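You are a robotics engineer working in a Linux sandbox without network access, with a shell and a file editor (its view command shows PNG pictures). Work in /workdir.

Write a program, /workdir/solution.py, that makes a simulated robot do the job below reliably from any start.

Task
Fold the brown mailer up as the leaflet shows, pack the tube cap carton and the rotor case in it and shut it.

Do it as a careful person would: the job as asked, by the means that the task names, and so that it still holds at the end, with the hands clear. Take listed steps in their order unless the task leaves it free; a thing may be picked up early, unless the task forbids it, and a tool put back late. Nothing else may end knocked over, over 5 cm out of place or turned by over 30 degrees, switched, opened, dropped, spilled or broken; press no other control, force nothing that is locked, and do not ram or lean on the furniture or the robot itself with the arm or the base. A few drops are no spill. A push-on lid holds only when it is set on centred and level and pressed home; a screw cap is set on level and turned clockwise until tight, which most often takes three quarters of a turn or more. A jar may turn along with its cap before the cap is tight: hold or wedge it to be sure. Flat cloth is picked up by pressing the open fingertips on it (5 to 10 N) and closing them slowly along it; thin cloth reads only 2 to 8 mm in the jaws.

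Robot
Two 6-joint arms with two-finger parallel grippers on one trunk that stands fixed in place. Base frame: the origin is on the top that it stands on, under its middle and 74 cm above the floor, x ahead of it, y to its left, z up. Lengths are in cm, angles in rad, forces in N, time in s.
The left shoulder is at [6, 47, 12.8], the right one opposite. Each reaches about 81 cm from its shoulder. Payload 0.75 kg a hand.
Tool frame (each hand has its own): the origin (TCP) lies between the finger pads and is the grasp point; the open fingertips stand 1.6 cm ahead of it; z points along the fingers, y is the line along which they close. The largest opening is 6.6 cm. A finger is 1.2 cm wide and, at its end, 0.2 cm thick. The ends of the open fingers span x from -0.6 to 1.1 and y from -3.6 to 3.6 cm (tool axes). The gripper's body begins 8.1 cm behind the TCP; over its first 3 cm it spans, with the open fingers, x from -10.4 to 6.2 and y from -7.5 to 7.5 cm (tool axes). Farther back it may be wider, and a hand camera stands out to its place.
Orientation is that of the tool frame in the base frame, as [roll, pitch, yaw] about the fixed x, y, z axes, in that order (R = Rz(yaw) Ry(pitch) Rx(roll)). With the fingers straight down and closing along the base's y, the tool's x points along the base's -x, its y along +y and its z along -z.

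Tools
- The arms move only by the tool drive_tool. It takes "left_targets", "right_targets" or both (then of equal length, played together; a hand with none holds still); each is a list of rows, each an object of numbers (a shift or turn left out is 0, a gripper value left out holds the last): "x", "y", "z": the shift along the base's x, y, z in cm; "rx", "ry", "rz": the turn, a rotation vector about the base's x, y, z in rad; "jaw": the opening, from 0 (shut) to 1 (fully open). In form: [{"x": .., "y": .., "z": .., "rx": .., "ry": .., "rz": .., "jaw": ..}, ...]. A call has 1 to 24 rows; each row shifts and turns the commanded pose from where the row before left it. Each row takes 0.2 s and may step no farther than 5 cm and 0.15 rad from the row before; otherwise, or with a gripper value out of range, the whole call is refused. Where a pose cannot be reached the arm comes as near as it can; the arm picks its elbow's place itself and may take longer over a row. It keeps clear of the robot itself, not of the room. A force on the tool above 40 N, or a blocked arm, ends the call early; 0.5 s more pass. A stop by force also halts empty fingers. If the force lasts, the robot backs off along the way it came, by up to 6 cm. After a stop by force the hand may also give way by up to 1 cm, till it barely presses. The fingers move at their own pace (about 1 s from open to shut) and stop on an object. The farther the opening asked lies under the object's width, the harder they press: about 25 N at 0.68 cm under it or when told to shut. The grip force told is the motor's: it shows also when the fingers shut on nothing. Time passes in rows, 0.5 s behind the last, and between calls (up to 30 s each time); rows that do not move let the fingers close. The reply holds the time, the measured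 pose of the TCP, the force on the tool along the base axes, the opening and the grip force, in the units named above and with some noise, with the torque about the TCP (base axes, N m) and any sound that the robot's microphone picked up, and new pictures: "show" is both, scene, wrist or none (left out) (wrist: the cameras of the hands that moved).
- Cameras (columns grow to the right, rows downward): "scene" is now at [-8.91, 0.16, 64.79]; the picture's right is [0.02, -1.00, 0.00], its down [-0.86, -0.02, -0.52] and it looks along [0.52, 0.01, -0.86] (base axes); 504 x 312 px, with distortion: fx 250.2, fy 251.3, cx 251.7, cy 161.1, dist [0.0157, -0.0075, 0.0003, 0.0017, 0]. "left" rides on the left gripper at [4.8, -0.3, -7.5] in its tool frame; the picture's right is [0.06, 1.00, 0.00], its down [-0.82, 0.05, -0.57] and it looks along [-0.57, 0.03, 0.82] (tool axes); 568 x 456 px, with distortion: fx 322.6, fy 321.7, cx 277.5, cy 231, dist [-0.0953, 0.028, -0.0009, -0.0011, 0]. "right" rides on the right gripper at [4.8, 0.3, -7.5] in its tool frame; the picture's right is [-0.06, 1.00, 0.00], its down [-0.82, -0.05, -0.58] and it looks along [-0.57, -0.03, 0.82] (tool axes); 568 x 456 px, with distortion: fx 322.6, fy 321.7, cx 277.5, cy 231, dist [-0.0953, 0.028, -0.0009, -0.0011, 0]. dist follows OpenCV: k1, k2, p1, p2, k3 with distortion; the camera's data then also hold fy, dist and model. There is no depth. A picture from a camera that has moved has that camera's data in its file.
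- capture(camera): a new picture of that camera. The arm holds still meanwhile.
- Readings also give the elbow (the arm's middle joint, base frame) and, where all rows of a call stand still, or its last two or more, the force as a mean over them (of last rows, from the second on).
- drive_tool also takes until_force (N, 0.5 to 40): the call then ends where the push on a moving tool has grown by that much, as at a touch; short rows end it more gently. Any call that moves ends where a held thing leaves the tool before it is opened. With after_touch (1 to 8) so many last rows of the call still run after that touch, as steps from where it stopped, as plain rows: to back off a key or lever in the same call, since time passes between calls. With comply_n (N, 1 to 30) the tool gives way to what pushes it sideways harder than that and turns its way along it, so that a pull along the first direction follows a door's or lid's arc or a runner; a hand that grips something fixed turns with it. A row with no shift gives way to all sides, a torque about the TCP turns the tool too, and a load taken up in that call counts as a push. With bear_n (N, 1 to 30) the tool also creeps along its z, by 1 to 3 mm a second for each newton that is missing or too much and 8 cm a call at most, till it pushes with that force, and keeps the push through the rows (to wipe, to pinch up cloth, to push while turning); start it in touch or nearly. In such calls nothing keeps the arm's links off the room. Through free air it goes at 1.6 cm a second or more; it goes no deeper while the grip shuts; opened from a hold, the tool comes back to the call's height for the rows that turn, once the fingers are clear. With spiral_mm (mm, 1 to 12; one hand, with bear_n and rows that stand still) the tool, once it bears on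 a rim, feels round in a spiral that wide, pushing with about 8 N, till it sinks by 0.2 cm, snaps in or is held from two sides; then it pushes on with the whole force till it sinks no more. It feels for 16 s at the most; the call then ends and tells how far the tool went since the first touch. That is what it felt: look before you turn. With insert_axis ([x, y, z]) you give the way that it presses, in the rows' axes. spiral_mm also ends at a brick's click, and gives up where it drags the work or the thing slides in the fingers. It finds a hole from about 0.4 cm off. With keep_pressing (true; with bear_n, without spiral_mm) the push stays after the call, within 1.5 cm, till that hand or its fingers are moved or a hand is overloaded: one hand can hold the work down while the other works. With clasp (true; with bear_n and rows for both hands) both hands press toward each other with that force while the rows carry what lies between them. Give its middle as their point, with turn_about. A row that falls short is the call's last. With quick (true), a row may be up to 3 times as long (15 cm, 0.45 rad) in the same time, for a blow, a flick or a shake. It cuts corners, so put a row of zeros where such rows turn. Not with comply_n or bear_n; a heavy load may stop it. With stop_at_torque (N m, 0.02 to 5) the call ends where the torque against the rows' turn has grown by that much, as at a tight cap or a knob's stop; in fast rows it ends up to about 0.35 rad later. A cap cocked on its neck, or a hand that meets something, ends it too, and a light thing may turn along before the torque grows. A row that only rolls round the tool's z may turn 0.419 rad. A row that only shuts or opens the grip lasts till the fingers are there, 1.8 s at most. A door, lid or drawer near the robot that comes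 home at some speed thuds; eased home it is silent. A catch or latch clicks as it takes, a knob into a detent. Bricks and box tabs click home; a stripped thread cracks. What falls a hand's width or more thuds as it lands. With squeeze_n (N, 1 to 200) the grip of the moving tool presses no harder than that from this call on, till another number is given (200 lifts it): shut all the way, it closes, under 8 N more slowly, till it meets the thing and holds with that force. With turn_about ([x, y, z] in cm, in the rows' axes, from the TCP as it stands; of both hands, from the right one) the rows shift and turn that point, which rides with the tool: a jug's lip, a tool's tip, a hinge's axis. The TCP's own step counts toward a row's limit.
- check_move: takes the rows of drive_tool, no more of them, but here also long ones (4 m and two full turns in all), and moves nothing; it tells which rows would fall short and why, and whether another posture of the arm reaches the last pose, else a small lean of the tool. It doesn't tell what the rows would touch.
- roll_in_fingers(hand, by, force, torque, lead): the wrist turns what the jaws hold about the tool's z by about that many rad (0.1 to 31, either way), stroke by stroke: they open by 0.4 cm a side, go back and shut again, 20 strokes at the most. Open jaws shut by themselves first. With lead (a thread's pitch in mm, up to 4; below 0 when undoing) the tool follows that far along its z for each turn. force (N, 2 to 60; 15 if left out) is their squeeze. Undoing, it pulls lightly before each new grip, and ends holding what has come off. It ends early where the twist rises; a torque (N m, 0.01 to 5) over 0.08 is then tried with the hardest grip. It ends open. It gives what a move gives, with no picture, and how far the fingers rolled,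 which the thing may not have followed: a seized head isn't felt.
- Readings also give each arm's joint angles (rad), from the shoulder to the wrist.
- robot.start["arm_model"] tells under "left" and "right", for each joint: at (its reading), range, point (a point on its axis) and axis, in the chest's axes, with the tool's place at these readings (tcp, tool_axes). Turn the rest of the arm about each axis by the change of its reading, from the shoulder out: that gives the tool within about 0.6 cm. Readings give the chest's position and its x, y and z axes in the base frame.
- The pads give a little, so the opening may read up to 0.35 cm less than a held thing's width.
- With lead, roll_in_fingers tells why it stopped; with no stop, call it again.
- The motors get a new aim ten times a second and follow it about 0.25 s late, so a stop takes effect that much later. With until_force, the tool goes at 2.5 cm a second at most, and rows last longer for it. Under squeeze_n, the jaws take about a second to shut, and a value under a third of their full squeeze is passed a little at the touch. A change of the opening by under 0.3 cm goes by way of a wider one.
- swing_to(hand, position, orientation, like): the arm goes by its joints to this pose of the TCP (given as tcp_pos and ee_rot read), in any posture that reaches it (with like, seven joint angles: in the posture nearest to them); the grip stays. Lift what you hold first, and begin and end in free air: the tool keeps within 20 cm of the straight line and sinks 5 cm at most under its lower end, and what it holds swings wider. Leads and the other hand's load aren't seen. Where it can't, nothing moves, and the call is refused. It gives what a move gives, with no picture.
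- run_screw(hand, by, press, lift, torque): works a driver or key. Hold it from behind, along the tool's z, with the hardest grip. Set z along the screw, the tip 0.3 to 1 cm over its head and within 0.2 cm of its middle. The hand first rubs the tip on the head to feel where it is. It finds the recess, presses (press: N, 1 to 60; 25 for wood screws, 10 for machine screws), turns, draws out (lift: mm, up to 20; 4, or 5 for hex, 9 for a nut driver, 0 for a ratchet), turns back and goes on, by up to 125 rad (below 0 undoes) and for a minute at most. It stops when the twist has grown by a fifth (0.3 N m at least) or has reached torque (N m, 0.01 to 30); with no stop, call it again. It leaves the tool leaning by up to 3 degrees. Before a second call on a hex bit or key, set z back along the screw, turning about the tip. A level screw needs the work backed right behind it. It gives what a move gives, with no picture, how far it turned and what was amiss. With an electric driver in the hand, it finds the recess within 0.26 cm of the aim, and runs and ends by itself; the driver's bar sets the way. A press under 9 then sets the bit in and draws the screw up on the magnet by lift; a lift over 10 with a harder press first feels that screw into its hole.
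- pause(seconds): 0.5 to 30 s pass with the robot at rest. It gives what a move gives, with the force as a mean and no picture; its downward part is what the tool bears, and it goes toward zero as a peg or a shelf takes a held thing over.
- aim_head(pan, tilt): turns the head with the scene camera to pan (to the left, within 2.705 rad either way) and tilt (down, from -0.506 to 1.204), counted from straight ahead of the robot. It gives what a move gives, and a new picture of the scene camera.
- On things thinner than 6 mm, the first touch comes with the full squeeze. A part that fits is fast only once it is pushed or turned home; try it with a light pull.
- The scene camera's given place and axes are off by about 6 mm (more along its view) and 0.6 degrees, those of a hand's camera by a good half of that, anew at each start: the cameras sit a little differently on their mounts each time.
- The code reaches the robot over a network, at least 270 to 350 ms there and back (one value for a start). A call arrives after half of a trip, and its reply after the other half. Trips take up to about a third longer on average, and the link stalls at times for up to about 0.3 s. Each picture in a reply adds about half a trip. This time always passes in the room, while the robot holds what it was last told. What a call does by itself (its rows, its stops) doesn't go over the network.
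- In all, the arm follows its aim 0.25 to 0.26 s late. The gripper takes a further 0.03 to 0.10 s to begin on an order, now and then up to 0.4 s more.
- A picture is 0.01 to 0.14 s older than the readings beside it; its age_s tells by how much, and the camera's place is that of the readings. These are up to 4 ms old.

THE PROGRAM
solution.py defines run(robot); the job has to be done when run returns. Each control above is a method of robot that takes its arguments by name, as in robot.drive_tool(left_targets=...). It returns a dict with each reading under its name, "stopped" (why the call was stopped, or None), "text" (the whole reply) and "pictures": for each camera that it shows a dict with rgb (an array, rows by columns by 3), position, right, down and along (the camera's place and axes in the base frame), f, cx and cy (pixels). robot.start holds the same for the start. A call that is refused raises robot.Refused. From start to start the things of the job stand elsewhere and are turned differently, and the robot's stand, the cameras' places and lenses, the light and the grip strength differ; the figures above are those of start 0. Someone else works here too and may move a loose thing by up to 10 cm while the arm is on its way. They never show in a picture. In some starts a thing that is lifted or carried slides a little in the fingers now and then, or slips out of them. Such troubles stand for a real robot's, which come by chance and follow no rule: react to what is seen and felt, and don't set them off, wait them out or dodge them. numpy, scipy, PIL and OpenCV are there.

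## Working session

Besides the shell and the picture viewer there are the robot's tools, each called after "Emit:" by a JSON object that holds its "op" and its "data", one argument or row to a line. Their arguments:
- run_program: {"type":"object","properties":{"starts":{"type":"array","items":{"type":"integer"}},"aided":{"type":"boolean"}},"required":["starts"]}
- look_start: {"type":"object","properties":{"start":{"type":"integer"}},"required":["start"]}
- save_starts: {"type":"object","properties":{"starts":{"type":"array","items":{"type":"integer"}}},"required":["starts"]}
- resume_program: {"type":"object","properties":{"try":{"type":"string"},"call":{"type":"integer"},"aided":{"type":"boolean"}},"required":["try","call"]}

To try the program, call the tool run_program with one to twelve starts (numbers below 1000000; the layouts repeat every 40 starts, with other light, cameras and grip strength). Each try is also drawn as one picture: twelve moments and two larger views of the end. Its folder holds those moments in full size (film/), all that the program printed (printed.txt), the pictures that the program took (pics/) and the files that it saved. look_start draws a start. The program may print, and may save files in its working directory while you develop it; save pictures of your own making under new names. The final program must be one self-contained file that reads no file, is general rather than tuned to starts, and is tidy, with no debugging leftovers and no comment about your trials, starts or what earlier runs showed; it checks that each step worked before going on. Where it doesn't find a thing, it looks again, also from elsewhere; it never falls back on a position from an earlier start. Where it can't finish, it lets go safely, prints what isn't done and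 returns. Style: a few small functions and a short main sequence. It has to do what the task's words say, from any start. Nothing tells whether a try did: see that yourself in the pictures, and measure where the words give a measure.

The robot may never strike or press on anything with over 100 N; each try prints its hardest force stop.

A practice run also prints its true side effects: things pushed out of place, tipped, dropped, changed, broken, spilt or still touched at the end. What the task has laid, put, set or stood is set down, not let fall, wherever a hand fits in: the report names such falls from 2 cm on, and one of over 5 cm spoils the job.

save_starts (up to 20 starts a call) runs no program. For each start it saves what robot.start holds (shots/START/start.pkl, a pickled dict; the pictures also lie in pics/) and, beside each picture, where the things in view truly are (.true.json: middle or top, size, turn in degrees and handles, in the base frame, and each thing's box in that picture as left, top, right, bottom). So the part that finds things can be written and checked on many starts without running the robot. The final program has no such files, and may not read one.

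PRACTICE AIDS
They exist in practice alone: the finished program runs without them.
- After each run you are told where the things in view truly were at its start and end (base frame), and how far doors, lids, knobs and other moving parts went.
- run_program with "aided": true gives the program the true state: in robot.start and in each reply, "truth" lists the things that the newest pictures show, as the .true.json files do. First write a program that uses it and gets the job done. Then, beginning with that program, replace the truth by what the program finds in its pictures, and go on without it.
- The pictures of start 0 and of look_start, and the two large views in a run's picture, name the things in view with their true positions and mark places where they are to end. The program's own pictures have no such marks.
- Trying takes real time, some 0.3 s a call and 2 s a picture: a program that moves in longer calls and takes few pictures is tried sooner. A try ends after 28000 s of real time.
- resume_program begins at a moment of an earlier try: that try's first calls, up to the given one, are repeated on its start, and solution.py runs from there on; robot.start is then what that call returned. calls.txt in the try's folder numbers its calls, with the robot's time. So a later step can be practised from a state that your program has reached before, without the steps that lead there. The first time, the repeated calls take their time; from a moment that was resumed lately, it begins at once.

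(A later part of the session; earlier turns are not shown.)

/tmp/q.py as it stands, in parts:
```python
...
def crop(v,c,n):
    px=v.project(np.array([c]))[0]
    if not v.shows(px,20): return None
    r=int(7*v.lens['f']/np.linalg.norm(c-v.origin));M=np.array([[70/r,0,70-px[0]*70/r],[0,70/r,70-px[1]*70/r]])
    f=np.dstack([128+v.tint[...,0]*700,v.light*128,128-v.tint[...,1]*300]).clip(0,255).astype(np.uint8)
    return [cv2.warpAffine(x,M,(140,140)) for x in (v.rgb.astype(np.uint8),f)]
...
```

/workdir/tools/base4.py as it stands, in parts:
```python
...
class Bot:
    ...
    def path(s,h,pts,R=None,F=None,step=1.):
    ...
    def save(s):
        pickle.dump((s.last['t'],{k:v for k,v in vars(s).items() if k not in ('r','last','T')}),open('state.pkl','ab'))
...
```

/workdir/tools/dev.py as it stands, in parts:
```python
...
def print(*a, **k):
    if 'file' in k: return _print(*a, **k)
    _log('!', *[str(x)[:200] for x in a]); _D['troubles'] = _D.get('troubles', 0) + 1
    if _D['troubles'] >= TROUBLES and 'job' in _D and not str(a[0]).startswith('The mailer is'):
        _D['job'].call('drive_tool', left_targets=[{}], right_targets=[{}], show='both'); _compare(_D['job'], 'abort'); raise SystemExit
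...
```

View /workdir/runs/090_start115/film.png

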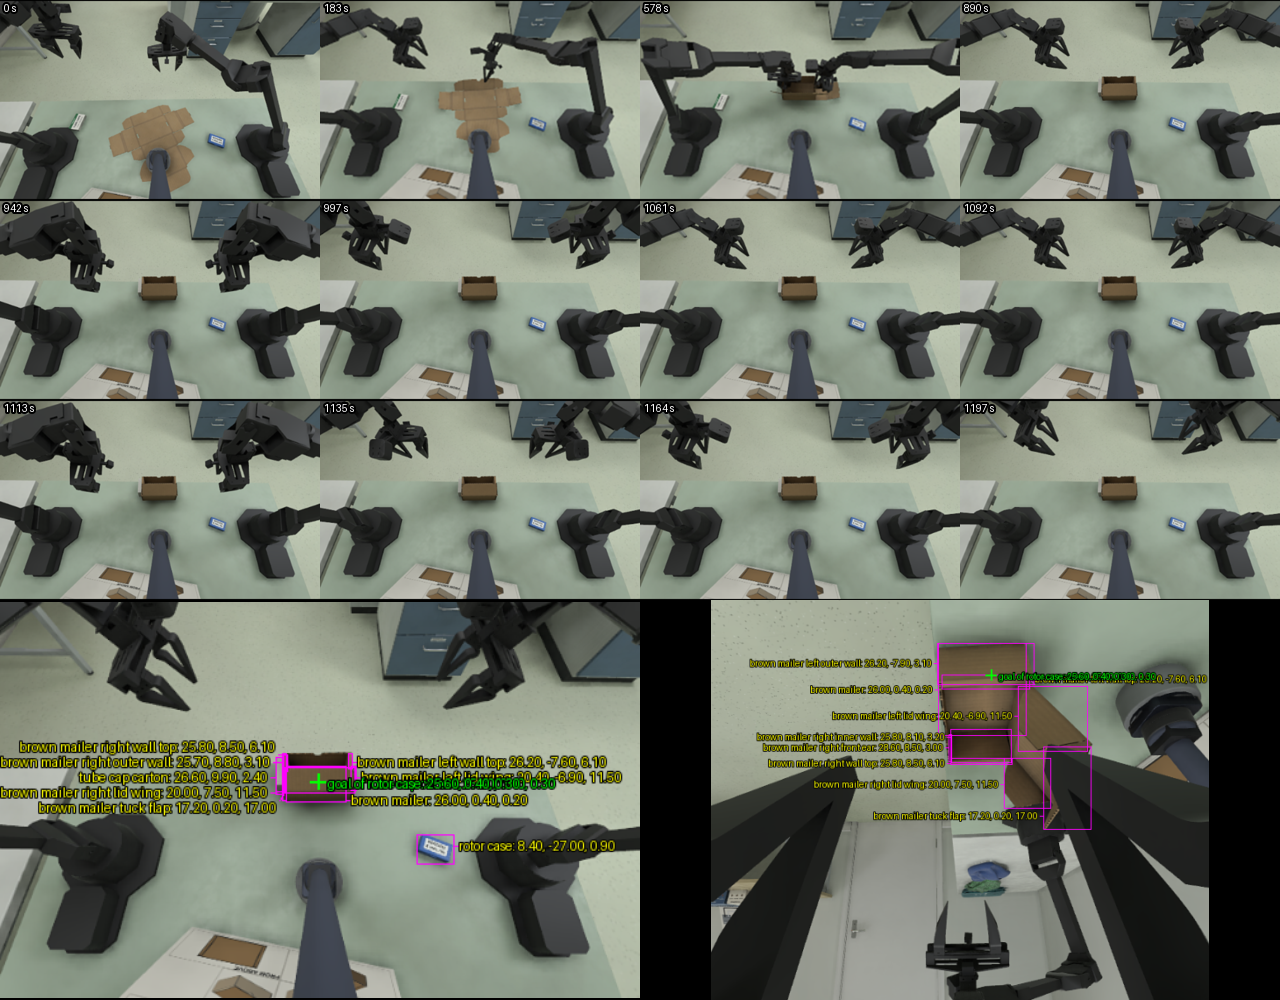

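```bash
cd /workdir && for s in 115 116; do echo == $s; ls runs/090_start$s/pics/*.png | sed 's/.*\///' | awk -F_ '$1>255 && $1<312' | tr '\n' ' '; echo; awk '$1>262 && $1<305' runs/090_start$s/calls.txt | awk '{printf "%s:%s:%s ", $1,$2,substr($4,1,5)}'; echo; done; cat tools/mont.py | head -20; ls runs/090_start115/film
```

```text
== 115
258_left.png 267_left.png 267_right.png 267_scene.png 268_right.png 272_left.png 279_left.png 286_left.png 286_right.png 286_scene.png 287_left.png 291_right.png 298_right.png 305_left.png 305_right.png 305_scene.png 306_left.png 306_right.png 306_scene.png 307_left.png 
263:808.8:drive 264:812.5:swing 265:817.9:drive 266:823.5:drive 267:825.7:drive 268:828.0:drive 269:830.8:drive 270:833.4:swing 271:835.9:drive 272:838.3:drive 273:842.7:drive 274:845.3:drive 275:847.3:drive 276:849.4:drive 277:850.5:drive 278:852.1:drive 279:853.9:drive 280:855.5:drive 281:859.2:drive 282:860.4:drive 283:862.9:drive 284:865.0:drive 285:867.6:swing 286:868.9:swing 287:871.3:drive 288:874.6:drive 289:876.6:drive 290:878.3:drive 291:881.1:drive 292:882.7:drive 293:885.4:drive 294:887.6:drive 295:889.8:drive 296:892.8:drive 297:897.7:drive 298:904.1:drive 299:908.3:drive 300:911.0:drive 301:913.1:drive 302:918.7:drive 303:920.9:drive 304:923.1:drive 
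== 116
261_left.png 261_right.png 261_scene.png 262_right.png 267_left.png 275_left.png 275_right.png 275_scene.png 276_right.png 280_left.png 287_left.png 294_left.png 294_right.png 294_scene.png 295_left.png 299_right.png 306_right.png 
263:808.3:drive 264:809.7:drive 265:812.5:drive 266:814.4:drive 267:816.2:drive 268:819.9:drive 269:822.7:drive 270:824.9:drive 271:828.7:swing 272:834.1:drive 273:839.9:drive 274:842.6:drive 275:844.9:drive 276:847.7:drive 277:850.5:swing 278:852.9:drive 279:855.3:drive 280:859.3:drive 281:861.9:drive 282:864.1:drive 283:865.8:drive 284:867.8:drive 285:871.5:drive 286:873.3:drive 287:874.9:drive 288:878.8:drive 289:880.0:drive 290:881.7:drive 291:883.9:drive 292:886.0:drive 293:888.6:swing 294:889.9:swing 295:892.3:drive 296:895.6:drive 297:897.7:drive 298:899.3:drive 299:902.1:drive 300:903.5:drive 301:906.2:drive 302:908.4:drive 303:910.6:drive 304:913.7:drive 
import pickle,sys,numpy as np
from PIL import Image, ImageDraw
def montage(ims,cols,out,scale=1,labels=None):
    ims=[Image.fromarray(i) if isinstance(i,np.ndarray) else i for i in ims]
    w=max(i.width for i in ims);h=max(i.height for i in ims)
    w=int(w*scale);h=int(h*scale)
    rows=(len(ims)+cols-1)//cols
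    M=Image.new('RGB',(w*cols,h*rows))
    for k,i in enumerate(ims):
        i=i.convert('RGB').resize((int(i.width*scale),int(i.height*scale)),Image.LANCZOS)
        if labels: ImageDraw.Draw(i).text((3,3),str(labels[k]),fill=(255,0,0))
        M.paste(i,((k%cols)*w,(k//cols)*h))
    M.save(out)
if __name__=='__main__':
    out=sys.argv[1];cols=int(sys.argv[2]);sc=float(sys.argv[3]);fs=sys.argv[4:]
    montage([Image.open(f) for f in fs],cols,out,sc,[f.split('/')[-1] for f in fs])
00_0s.png
01_183s.png
02_578s.png
03_890s.png
04_942s.png
05_997s.png
06_1061s.png
07_1092s.png
08_1113s.png
09_1135s.png
10_1164s.png
11_1197s.png
```

```bash
cd /workdir && for s in 115 116; do echo == $s; ls runs/090_start$s/pics/*.png | sed 's/.*\///' | awk -F_ '$1>303 && $1<335' | tr '\n' ' '; echo; awk '$1>294 && $1<325' runs/090_start$s/calls.txt | awk '{printf "%s:%s:%s ", $1,$2,substr($4,1,5)}'; echo; done; cat runs/090_start115/pics/307_left.json | head -50 | tr -d '\n ' | cut -c1-600
```

```text
== 115
305_left.png 305_right.png 305_scene.png 306_left.png 306_right.png 306_scene.png 307_left.png 313_scene.png 321_left.png 321_right.png 321_scene.png 322_right.png 328_left.png 328_right.png 328_scene.png 329_left.png 329_right.png 329_scene.png 330_left.png 330_right.png 330_scene.png 331_left.png 331_right.png 331_scene.png 333_left.png 333_right.png 333_scene.png 
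295:889.8:drive 296:892.8:drive 297:897.7:drive 298:904.1:drive 299:908.3:drive 300:911.0:drive 301:913.1:drive 302:918.7:drive 303:920.9:drive 304:923.1:drive 305:926.2:drive 306:931.1:drive 307:937.4:drive 308:941.6:drive 309:946.1:drive 310:948.3:drive 311:950.3:drive 312:955.9:drive 313:958.2:drive 314:960.4:drive 315:963.5:drive 316:968.4:drive 317:974.7:drive 318:978.9:drive 319:981.6:drive 320:983.7:drive 321:989.3:drive 322:991.5:drive 323:993.9:drive 324:996.9:drive 
== 116
306_right.png 313_left.png 313_right.png 313_scene.png 314_left.png 314_right.png 314_scene.png 315_left.png 321_scene.png 330_left.png 330_right.png 330_scene.png 331_right.png 
295:892.3:drive 296:895.6:drive 297:897.7:drive 298:899.3:drive 299:902.1:drive 300:903.5:drive 301:906.2:drive 302:908.4:drive 303:910.6:drive 304:913.7:drive 305:918.6:drive 306:925.0:drive 307:929.2:drive 308:933.7:drive 309:935.9:drive 310:938.0:drive 311:943.6:drive 312:945.9:drive 313:948.1:drive 314:951.2:drive 315:956.1:drive 316:962.5:drive 317:966.7:drive 318:969.4:drive 319:971.5:drive 320:977.3:drive 321:979.5:drive 322:981.8:drive 323:984.9:drive 324:989.8:drive 
{"position":[16.96,38.75,19.55],"right":[0.0258,0.9986,0.0453],"down":[0.944,-0.0393,0.3275],"along":[0.3288,0.0343,-0.9438],"f":322.6,"cx":277.5,"cy":231.0,"fy":321.7,"dist":[-0.0953,0.028,-0.0009,-0.0011,0],"model":"radial","age_s":0.114}
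```

```bash
cd /workdir && A=runs/090_start115/pics B=runs/090_start116/pics; python3 tools/mont.py /tmp/m.png 3 0.9 $A/307_left.png $A/313_scene.png $A/321_left.png $B/315_left.png $B/321_scene.png $B/330_left.png; awk '$1>270 && $1<297' runs/090_start115/calls.txt | head -30; head -5 runs/090_start115/calls.txt
```

```text
271 835.9 s drive_tool
272 838.3 s drive_tool
273 842.7 s drive_tool
274 845.3 s drive_tool
275 847.3 s drive_tool
276 849.4 s drive_tool
277 850.5 s drive_tool
278 852.1 s drive_tool
279 853.9 s drive_tool
280 855.5 s drive_tool
281 859.2 s drive_tool
282 860.4 s drive_tool
283 862.9 s drive_tool
284 865.0 s drive_tool
285 867.6 s swing_to
286 868.9 s swing_to
287 871.3 s drive_tool
288 874.6 s drive_tool
289 876.6 s drive_tool
290 878.3 s drive_tool
291 881.1 s drive_tool
292 882.7 s drive_tool
293 885.4 s drive_tool
294 887.6 s drive_tool
295 889.8 s drive_tool
296 892.8 s drive_tool
1 1.3 s aim_head
2 3.6 s swing_to
3 6.2 s swing_to
4 8.6 s drive_tool
5 13.7 s drive_tool
```

View /tmp/m.png

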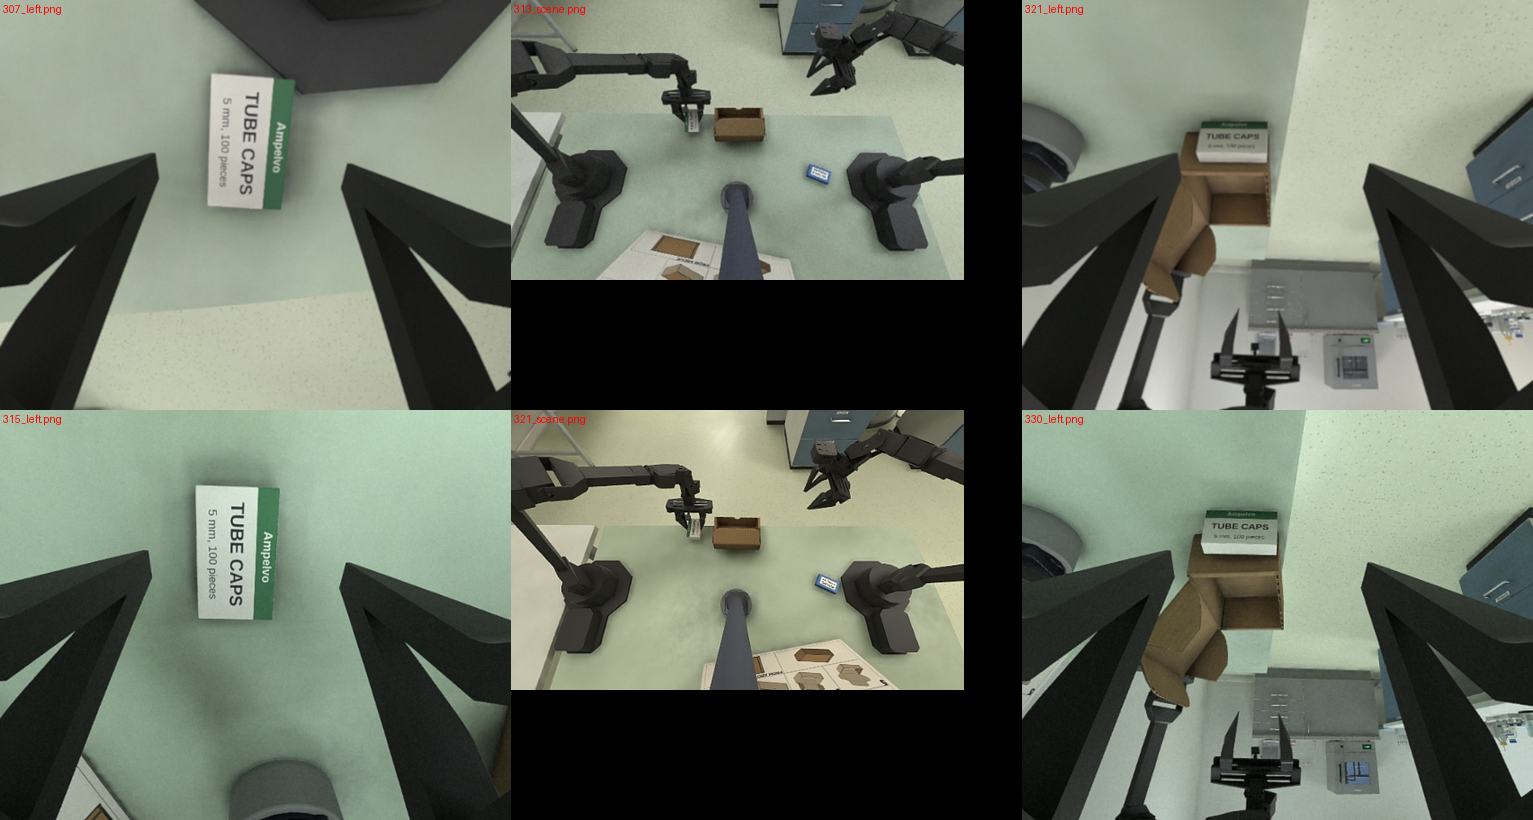

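```bash
cd /workdir; echo ---; grep -l -i "left the tool\|slipped" runs/*/printed.txt | tail -40 | while read f; do echo $f: $(grep -i "left the tool\|slipped" $f | cut -c1-110 | head -3 | tr '\n' '|'); done | cut -c1-330
```

```text
---
runs/084_start97/printed.txt: crease_inner_wall (left): stopped in row 10 (left hand): the held thing left the tool; the commanded pose is n|
runs/090_start115/printed.txt: pack (carton): stopped in row 15 (left hand): the held thing left the tool; the commanded pose is now the meas|
runs/090_start116/printed.txt: pack (carton): stopped in row 16 (left hand): the held thing left the tool; the commanded pose is now the meas|
```

```bash
cd /workdir; grep -l -i "slipped\|left the tool" runs/*/printed.txt | wc -l; grep -l "pack (" runs/*/printed.txt | while read f; do echo $f: $(grep "pack (" $f | cut -c1-90 | head -2 | tr '\n' '|'); done | cut -c1-250
```

```text
3
runs/060_start15/printed.txt: Stopped: crease_inner_wall (left) failed three times. Not done: crease_inner_wall (left), |
runs/060_start2/printed.txt: Stopped: the flat mailer was not found. Not done: make_room (carton), make_room (case), cr|
runs/060_start37/printed.txt: Stopped: the flat mailer was not found. Not done: make_room (carton), make_room (case), cr|
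runs/060_start8/printed.txt: Stopped: crease_inner_wall (left) failed three times. Not done: crease_inner_wall (left), |
runs/084_start82/printed.txt: pack (carton): the left hand missed its grip.|
runs/088_start102/printed.txt: pack (case): the right hand missed its grip.|
runs/088_start105/printed.txt: pack (carton): row 1 (row 1: the arm would meet the robot's body; short by 0.8 cm and 0.0 |pack (carton): row 1 (row 1: the arm would meet the robot's body; short by 0.7 cm and 0.01|
runs/088_start138/printed.txt: pack (case): the right hand missed its grip.|
runs/090_start115/printed.txt: pack (carton): stopped in row 15 (left hand): the held thing left the tool; the commanded |pack (carton): the carton was not found.|
runs/090_start116/printed.txt: pack (carton): stopped in row 16 (left hand): the held thing left the tool; the commanded |pack (carton): the carton is not where it was.|
runs/090_start121/printed.txt: pack (case): the right hand missed its grip.|
```

```bash
cd /workdir && cat src/5_skills.py | sed -n 1,60p; grep -n "LOOKOUT\b" src/*.py | head -3; grep -n "def lean" -A8 src/1_model.py; grep -n "def square_up" -A32 src/*.py | cut -d- -f3- 
```

```text
# ---------------------------------------------------------------- handling the card

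CARD_FRICTION = 0.7
ARM_STIFFNESS = 3.5  # N per cm, sideways


def hold(job, hand, spot, axes, jaw, force=12):
    """Press the mailer down with the fingertips."""
    spot = np.array(spot, float)
    job.approach(hand, Goal(spot + 7 * Z, axes, jaw), TIP - 0.6 * np.sign(axes[2, 0]) * U)
    job.move(hand, Goal(spot + 1.2 * Z), Goal(spot, force=-4 * Z, stride=0.4), Goal(force=-force * Z))
    if abs(job.lag(hand)[2]) > 0.55:
        raise Trouble(f'the {hand} hand did not come down on the card')


def release(job, hand, jaw=None, distance=5, then=5 * Z):
    """Let go where the hand has got to, and draw it back along its fingers."""
    point, axes = job.pose(hand, measured=True)
    back = point - distance * axes[:, 2]
    job.move(hand, Goal(point, axes), Goal(jaw=jaw), Goal(back), Goal(back + then, stride=3), wait=0,
             squeeze_n=FULL_SQUEEZE)


def drag(job, hands, x, heading=0):
    """Slide the mailer to the robot's centre line with the hands that hold it."""
    box, there = job.box, Mailer()
    there.set(x=x, heading=heading)
    points, axes = zip(*map(job.pose, hands))
    forces = np.array([job.arms[hand].force for hand in hands])

    def slide(target, pulls):
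        start, plans = np.array([box['x'], box['y'], box['heading']]), {hand: [] for hand in hands}
        for place in np.linspace(start, target, 3 + int(norm((target - start) * [1, 1, 0.25])))[1:]:
            box.set(**dict(zip(('x', 'y', 'heading'), place)))
            for hand, *pose, force in zip(hands, points, axes, forces + pulls):
                arm = job.arms[hand]
                plans[hand].append((job.joints(hand, *pose, np.sign(arm.q[4])), force, arm.jaw))
        job.play(plans)
        return np.array([box.axes @ job.lag(hand) for hand in hands]) * [1, 1, 0]

    target, ways = np.array([x, 0, heading]), there.to_base(points) - box.to_base(points)
    pulls = CARD_FRICTION * (-forces[:, 2:]).clip(0) * ways / norm(ways, axis=1, keepdims=True).clip(1)
    lags = slide(target, pulls)
    if abs(lags).max() > 0.6:
        lags = slide(target, pulls - ARM_STIFFNESS * lags)
    slide(target + lags.mean(0), 0)


def crease(job, hand, edge, outward, length, flip, fold, squeeze=9.5):
    """Start a fold: one fingertip holds the card down while the other one lifts its edge."""
    jaw, press = min(OPEN, length + 0.9), -1.48 * squeeze * Z
    spot = edge - (jaw - 0.66) * outward + 0.3 * Z

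    def tilted(angle):
        return turn(np.cross(outward, Z), angle) @ tool(-Z, -flip * outward)

    # Touching down with each fingertip in turn tells the tilt at which the outer one is as low as it can be.
    job.approach(hand, Goal(spot + 5 * Z, tilted(-5.5), jaw), TIP + flip * jaw / 2 * V)
src/4_moves.py:169:        self.sight.follow(self.look_from(*LOOKOUT), folds)
src/6_steps.py:6:LOOKOUT = (29, 21, 19, 0, 30, 0)
src/6_steps.py:7:CALIBRATION_POSES = [LOOKOUT, (25, 16, 16, -29, 35, 117), (18, 21, 12, -24, 29, 83), (15, 17, 12, 39, -9, 7),
75:def lean(forward, leftward, jaws):
76-    """Tool axes of a hand that points down and leans so many degrees along u and v."""
77-    return tool([-tan(forward), -tan(leftward), -1], jaws)
78-
79-
80-class Hinge:
81-    """A crease through `point`, whose panel lies along `outward` while it is flat."""
82-
83-    def __init__(self, point, outward):
src/6_steps.py:25:def square_up(job, slack):
    """Drag the mailer to where the work on it is within reach, in strokes if it has far to turn."""
    box = job.box
    x = UPRIGHT_X if box['back'] > 45 else LIFTING_X if box['front'] > 61 else FLAT_X
    slack = 7 if box['lid'] > 20 else 1 if x == LIFTING_X else slack
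    for _ in range(6):
        heading = box.state['heading'] = wrap(box['heading'])
        half_raised = any(20 < box[f'{side} outer'] < 80 for side in SIDE)
        if half_raised or max(abs(heading) / 4, abs(box['x'] - x), abs(box['y'])) < slack:
            return
        stroke, yaw = np.clip(heading, -64, 64), np.clip(heading, -32, 32) - heading
        hands = ['right'] if box.latched('left') else list(SIDE)
        for hand in hands:
            if box.latched('left'):
                pinch_front(job, hand)
            else:
                spot = [min(0, 29.5 - max(x, box['x'])), (10 if yaw else 11.5) * SIDE[hand], 0.3]
                hold(job, hand, turn(Z, yaw) @ spot, turn(Z, yaw) @ lean(20, 20 * SIDE[hand], SIDE[hand] * U), 0, 8)
        drag(job, hands, x if stroke == heading else min(box['x'], 14), heading - stroke)
        for hand in hands:
            release(job, hand, 3 * box.latched('left'))
        job.survey()
    raise Trouble('the mailer does not come to its place')


def crease_inner_wall(job, hand):
    s = SIDE[hand]
    crease(job, hand, np.array([2.5, 20.5 * s, 0]), s * V, 5.58, -s, 47)
    job.box.set(hand, inner=20)


def crease_front_wall(job, hand):
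    crease(job, hand, np.array([11.14, -3, 0]), U, 5.75, 1, 51, squeeze=10.5)
```

```bash
cd /workdir && diff v/final_088.py v/final_089.py | cut -c1-140; cat runs/090_start115/pics/313_scene.json | tr -d '\n '; echo; python3 - <<'E'
from PIL import Image
ims=[]
import glob
for s in (115,116,117,118,119,120,145,121):
    fs=sorted(glob.glob(f'runs/090_start{s}/pics/*_scene.png'))
    import os
    only=[f for f in fs if not os.path.exists(f.replace('scene','left')) and not os.path.exists(f.replace('scene','right'))][1:]
    print(s,[f[-13:] for f in only])
    for f in only[:1]:
        ims.append(Image.open(f).crop((150,85,300,175)).resize((600,360),Image.LANCZOS))
M=Image.new('RGB',(1800,1080))
for k,i in enumerate(ims): M.paste(i,(k%3*600,k//3*360))
M.save('/tmp/m.png')
E
```

```text
691c691
<         self.packed, self.clicks = {}, 0
---
>         self.packed, self.grips, self.clicks = {}, [], 0
1278a1279,1280
> WIDEST_BERTHS = np.array([16, 33.4, 33.4])  # the same where the hand leans toward them
> TURNING_PLACE = np.array([17, 27, 0, 0])  # where the left hand can turn clear of the COLUMNS and the open lid
1307c1309,1310
<     return np.min(norm(away, axis=1) - BERTHS - abs(wrap(place[3] - bearing(away))).clip(max=70) / 10)
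---
>     extra = np.interp(abs(wrap(place[3] - bearing(away))), [0, 70, 140, 180], [0, 7, 7, 20])
>     return np.min(norm(away, axis=1) - np.minimum(BERTHS + extra, WIDEST_BERTHS))
1335c1338
< def bear(job, hand, name, plan, wait=0):
---
> def bear(job, hand, name, plan, wait=0, show='none'):
1337c1340
<     job.play({hand: plan}, wait, stops=0)
---
>     job.play({hand: plan}, wait, show, stops=0)
1344a1348,1352
> 
>     def merit(grip):
>         failures = sum(norm((grip - tried) * [1, 1, 0, 0.1]) < 2 for tried in job.grips)
>         return min(room(hand, grip), 0), -(failures // 2), -abs(grip[3])
> 
1346,1347c1354
<         headings = sorted(wrap(place[3] + np.array([0, 180])), key=abs)
<         place = max((np.r_[place[:3], heading] for heading in headings), key=lambda grip: min(room(hand, grip), 0))
---
>         place = max((np.r_[place[:3], wrap(place[3] + half)] for half in (0, 180)), key=merit)
1351a1359
>     job.grips.append(place)
1360,1361c1368,1369
< def carry_low(job, hand, name, place):
<     bear(job, hand, name, job.route(hand, job.fixed(*item_grip(place, 3), jaw=0)))
---
> def carry_low(job, hand, name, place, show='none'):
>     bear(job, hand, name, job.route(hand, job.fixed(*item_grip(place, 3), jaw=0)), show=show)
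1408,1414c1416,1417
< def pack(job, name):
<     """Lay the item lengthwise on the mailer's floor, beside the other one."""
<     box, (place,) = job.box, find_items(job, name)
<     u, v, _ = box.from_base(place[:3])
<     if abs(u) < 4 and abs(v) < 6:
<         job.packed[name] = np.sign(v)
<         return
---
> def stow(job, name, place):
>     """Lay the item lengthwise on the mailer's floor, beside the other one. Returns where it is then seen."""
1416c1419,1420
<     side = -sum(job.packed.values()) or SIDE[hand]
---
>     box, s = job.box, SIDE[hand]
>     aside, side = TURNING_PLACE * [1, s, 1, 1], -sum(job.packed.values()) or s
1418c1422
<     beside = np.r_[box.to_base([1, 16 * SIDE[hand], 0]), box['heading']]
---
>     beside = np.r_[box.to_base([1, 16 * s, 0]), box['heading']]
1421c1425,1427
<     carry_low(job, hand, name, beside)
---
>     carry_low(job, hand, name, aside)
>     carry_low(job, hand, name, beside, show='scene')
>     job.sight.glance(job.sight.views(job.reply), [])
1425,1426c1431,1432
<         carry_low(job, hand, name, origin)
<         put(job, hand, name, origin)
---
>         carry_low(job, hand, name, aside)
>         put(job, hand, name, aside)
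1428c1434,1435
<     if spot_item(job.sight.views(job.reply)[0], name, inside)[0] < 0.3:
---
>     score, place = spot_item(job.sight.views(job.reply)[0], name, inside)
>     if score < 0.3:
1430c1437,1452
<     job.packed[name] = side
---
>     return place
> 
> 
> def lies_in(box, place):
>     return np.all(abs(box.from_base(place[:3])[:2]) < [4, 6])
> 
> 
> def pack(job, name):
>     """Put the item into the mailer, and make sure that it lies where the mailer then stands."""
>     place, = find_items(job, name)
>     if not lies_in(job.box, place):
>         place = stow(job, name, place)
>         job.survey()
>     if not lies_in(job.box, place):
>         raise Trouble(f'the {name} lies outside the mailer')
>     job.packed[name] = np.sign(job.box.from_base(place[:3])[1])
{"position":[-9.8,-0.01,63.98],"right":[-0.0011,-1.0,0.0],"down":[-0.9124,0.001,-0.4093],"along":[0.4093,-0.0005,-0.9124],"f":220.2,"cx":251.7,"cy":161.1,"fy":221.2,"dist":[0.0157,-0.0075,0.0003,0.0017,0],"model":"radial","age_s":0.114}
115 ['313_scene.png']
116 ['321_scene.png']
117 ['332_scene.png', '346_scene.png']
118 ['327_scene.png', '348_scene.png']
119 ['321_scene.png', '335_scene.png']
120 ['334_scene.png', '348_scene.png']
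145 ['366_scene.png', '380_scene.png']
121 ['332_scene.png', '353_scene.png']
```

View /tmp/m.png

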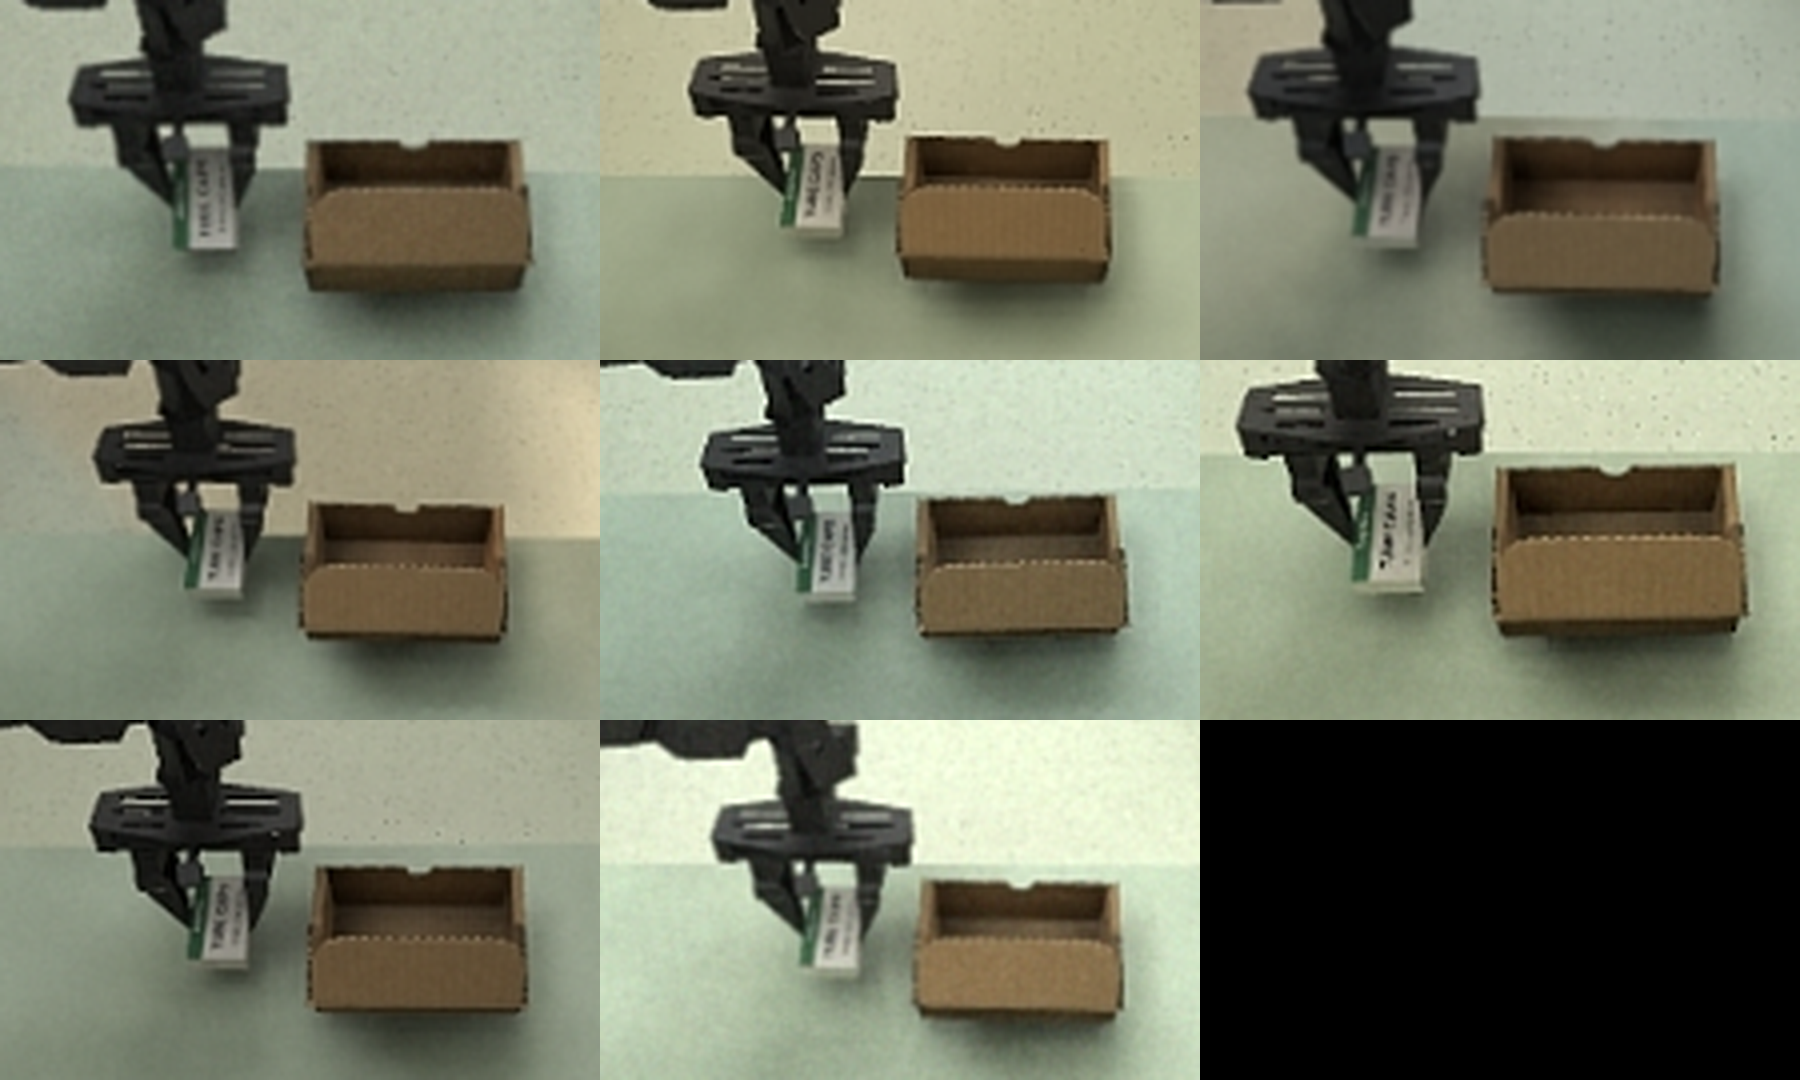

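```bash
cd /workdir && python3 - <<'E'
from PIL import Image
fs=['115/pics/306_scene','115/pics/313_scene','115/pics/321_scene','116/pics/314_scene','116/pics/321_scene','116/pics/330_scene']
M=Image.new('RGB',(1500,800))
for k,f in enumerate(fs):
    M.paste(Image.open(f'runs/090_start{f}.png').crop((200,100,300,180)).resize((500,400),Image.LANCZOS),(k%3*500,k//3*400))
M.save('/tmp/m.png')
E
sed -n 80,215p src/1_model.py | grep -n "class Mailer" -A200 | head -5; sed -n '/^class Mailer/,$p' src/1_model.py | head -120
```

```text
class Mailer:
    """Where the mailer is believed to lie and how far each crease is folded."""

    def __init__(self):
        self.state = dict.fromkeys(['x', 'y', 'heading'] + FOLDS, 0.)

    def __getitem__(self, name):
        return self.state[name]

    def set(self, side='', **angles):
        self.state.update(named(side, **angles))

    def latched(self, side):
        """A side wall stays upright by itself only once its tab is in the slot."""
        return self[f'{side} outer'] > 80

    @property
    def centre(self):
        return np.array([self['x'], self['y'], 0])

    @property
    def axes(self):
        return turn(Z, self['heading'])

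    def to_base(self, point):
        return self.centre + np.asarray(point, float) @ self.axes.T

    def from_base(self, point):
        return (np.asarray(point, float) - self.centre) @ self.axes

    def place(self, name, changes=()):
        """The rotation and the shift that take a panel from the flat blank to where it stands."""
        angles = {**self.state, **dict(changes)}
        rotation, shift = np.eye(3), np.zeros(3)
        for fold in lineage(name):
            hinge = PANELS[fold][1]
            bend = turn(hinge.axis, angles[fold])
            rotation, shift = rotation @ bend, shift + rotation @ (hinge.point - bend @ hinge.point)
        return rotation, shift

    def on(self, name, u, v, above=0., changes=()):
        """Where the point (u, v) of the flat blank is, `above` its middle layer on the inner side."""
        rotation, shift = self.place(name, changes)
        return rotation @ [u, v, HALF_CARD + above] + shift

    def edges(self):
        """For each panel in the base frame: its edge points, their directions and its normal."""
        found, centre, axes = [], self.centre, self.axes
        for name, (points, directions) in EDGES.items():
            rotation, shift = self.place(name)
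            rotation = axes @ rotation
            found.append((points @ rotation.T + axes @ shift + centre, directions @ rotation.T, rotation[:, 2]))
        return found

    def twists(self):
        """The motion (turn, shift of the origin) that one unit of each entry of the state causes."""
        lines = [(Z, self.centre)]
        for name in FOLDS:
            rotation, shift = self.place(name)
            hinge = PANELS[name][1]
            lines.append((self.axes @ rotation @ hinge.axis, self.to_base(rotation @ hinge.point + shift)))
        turns = np.radians([np.r_[axis, np.cross(point, axis)] for axis, point in lines])
        return np.vstack([np.r_[0, 0, 0, U], np.r_[0, 0, 0, V], turns])
```

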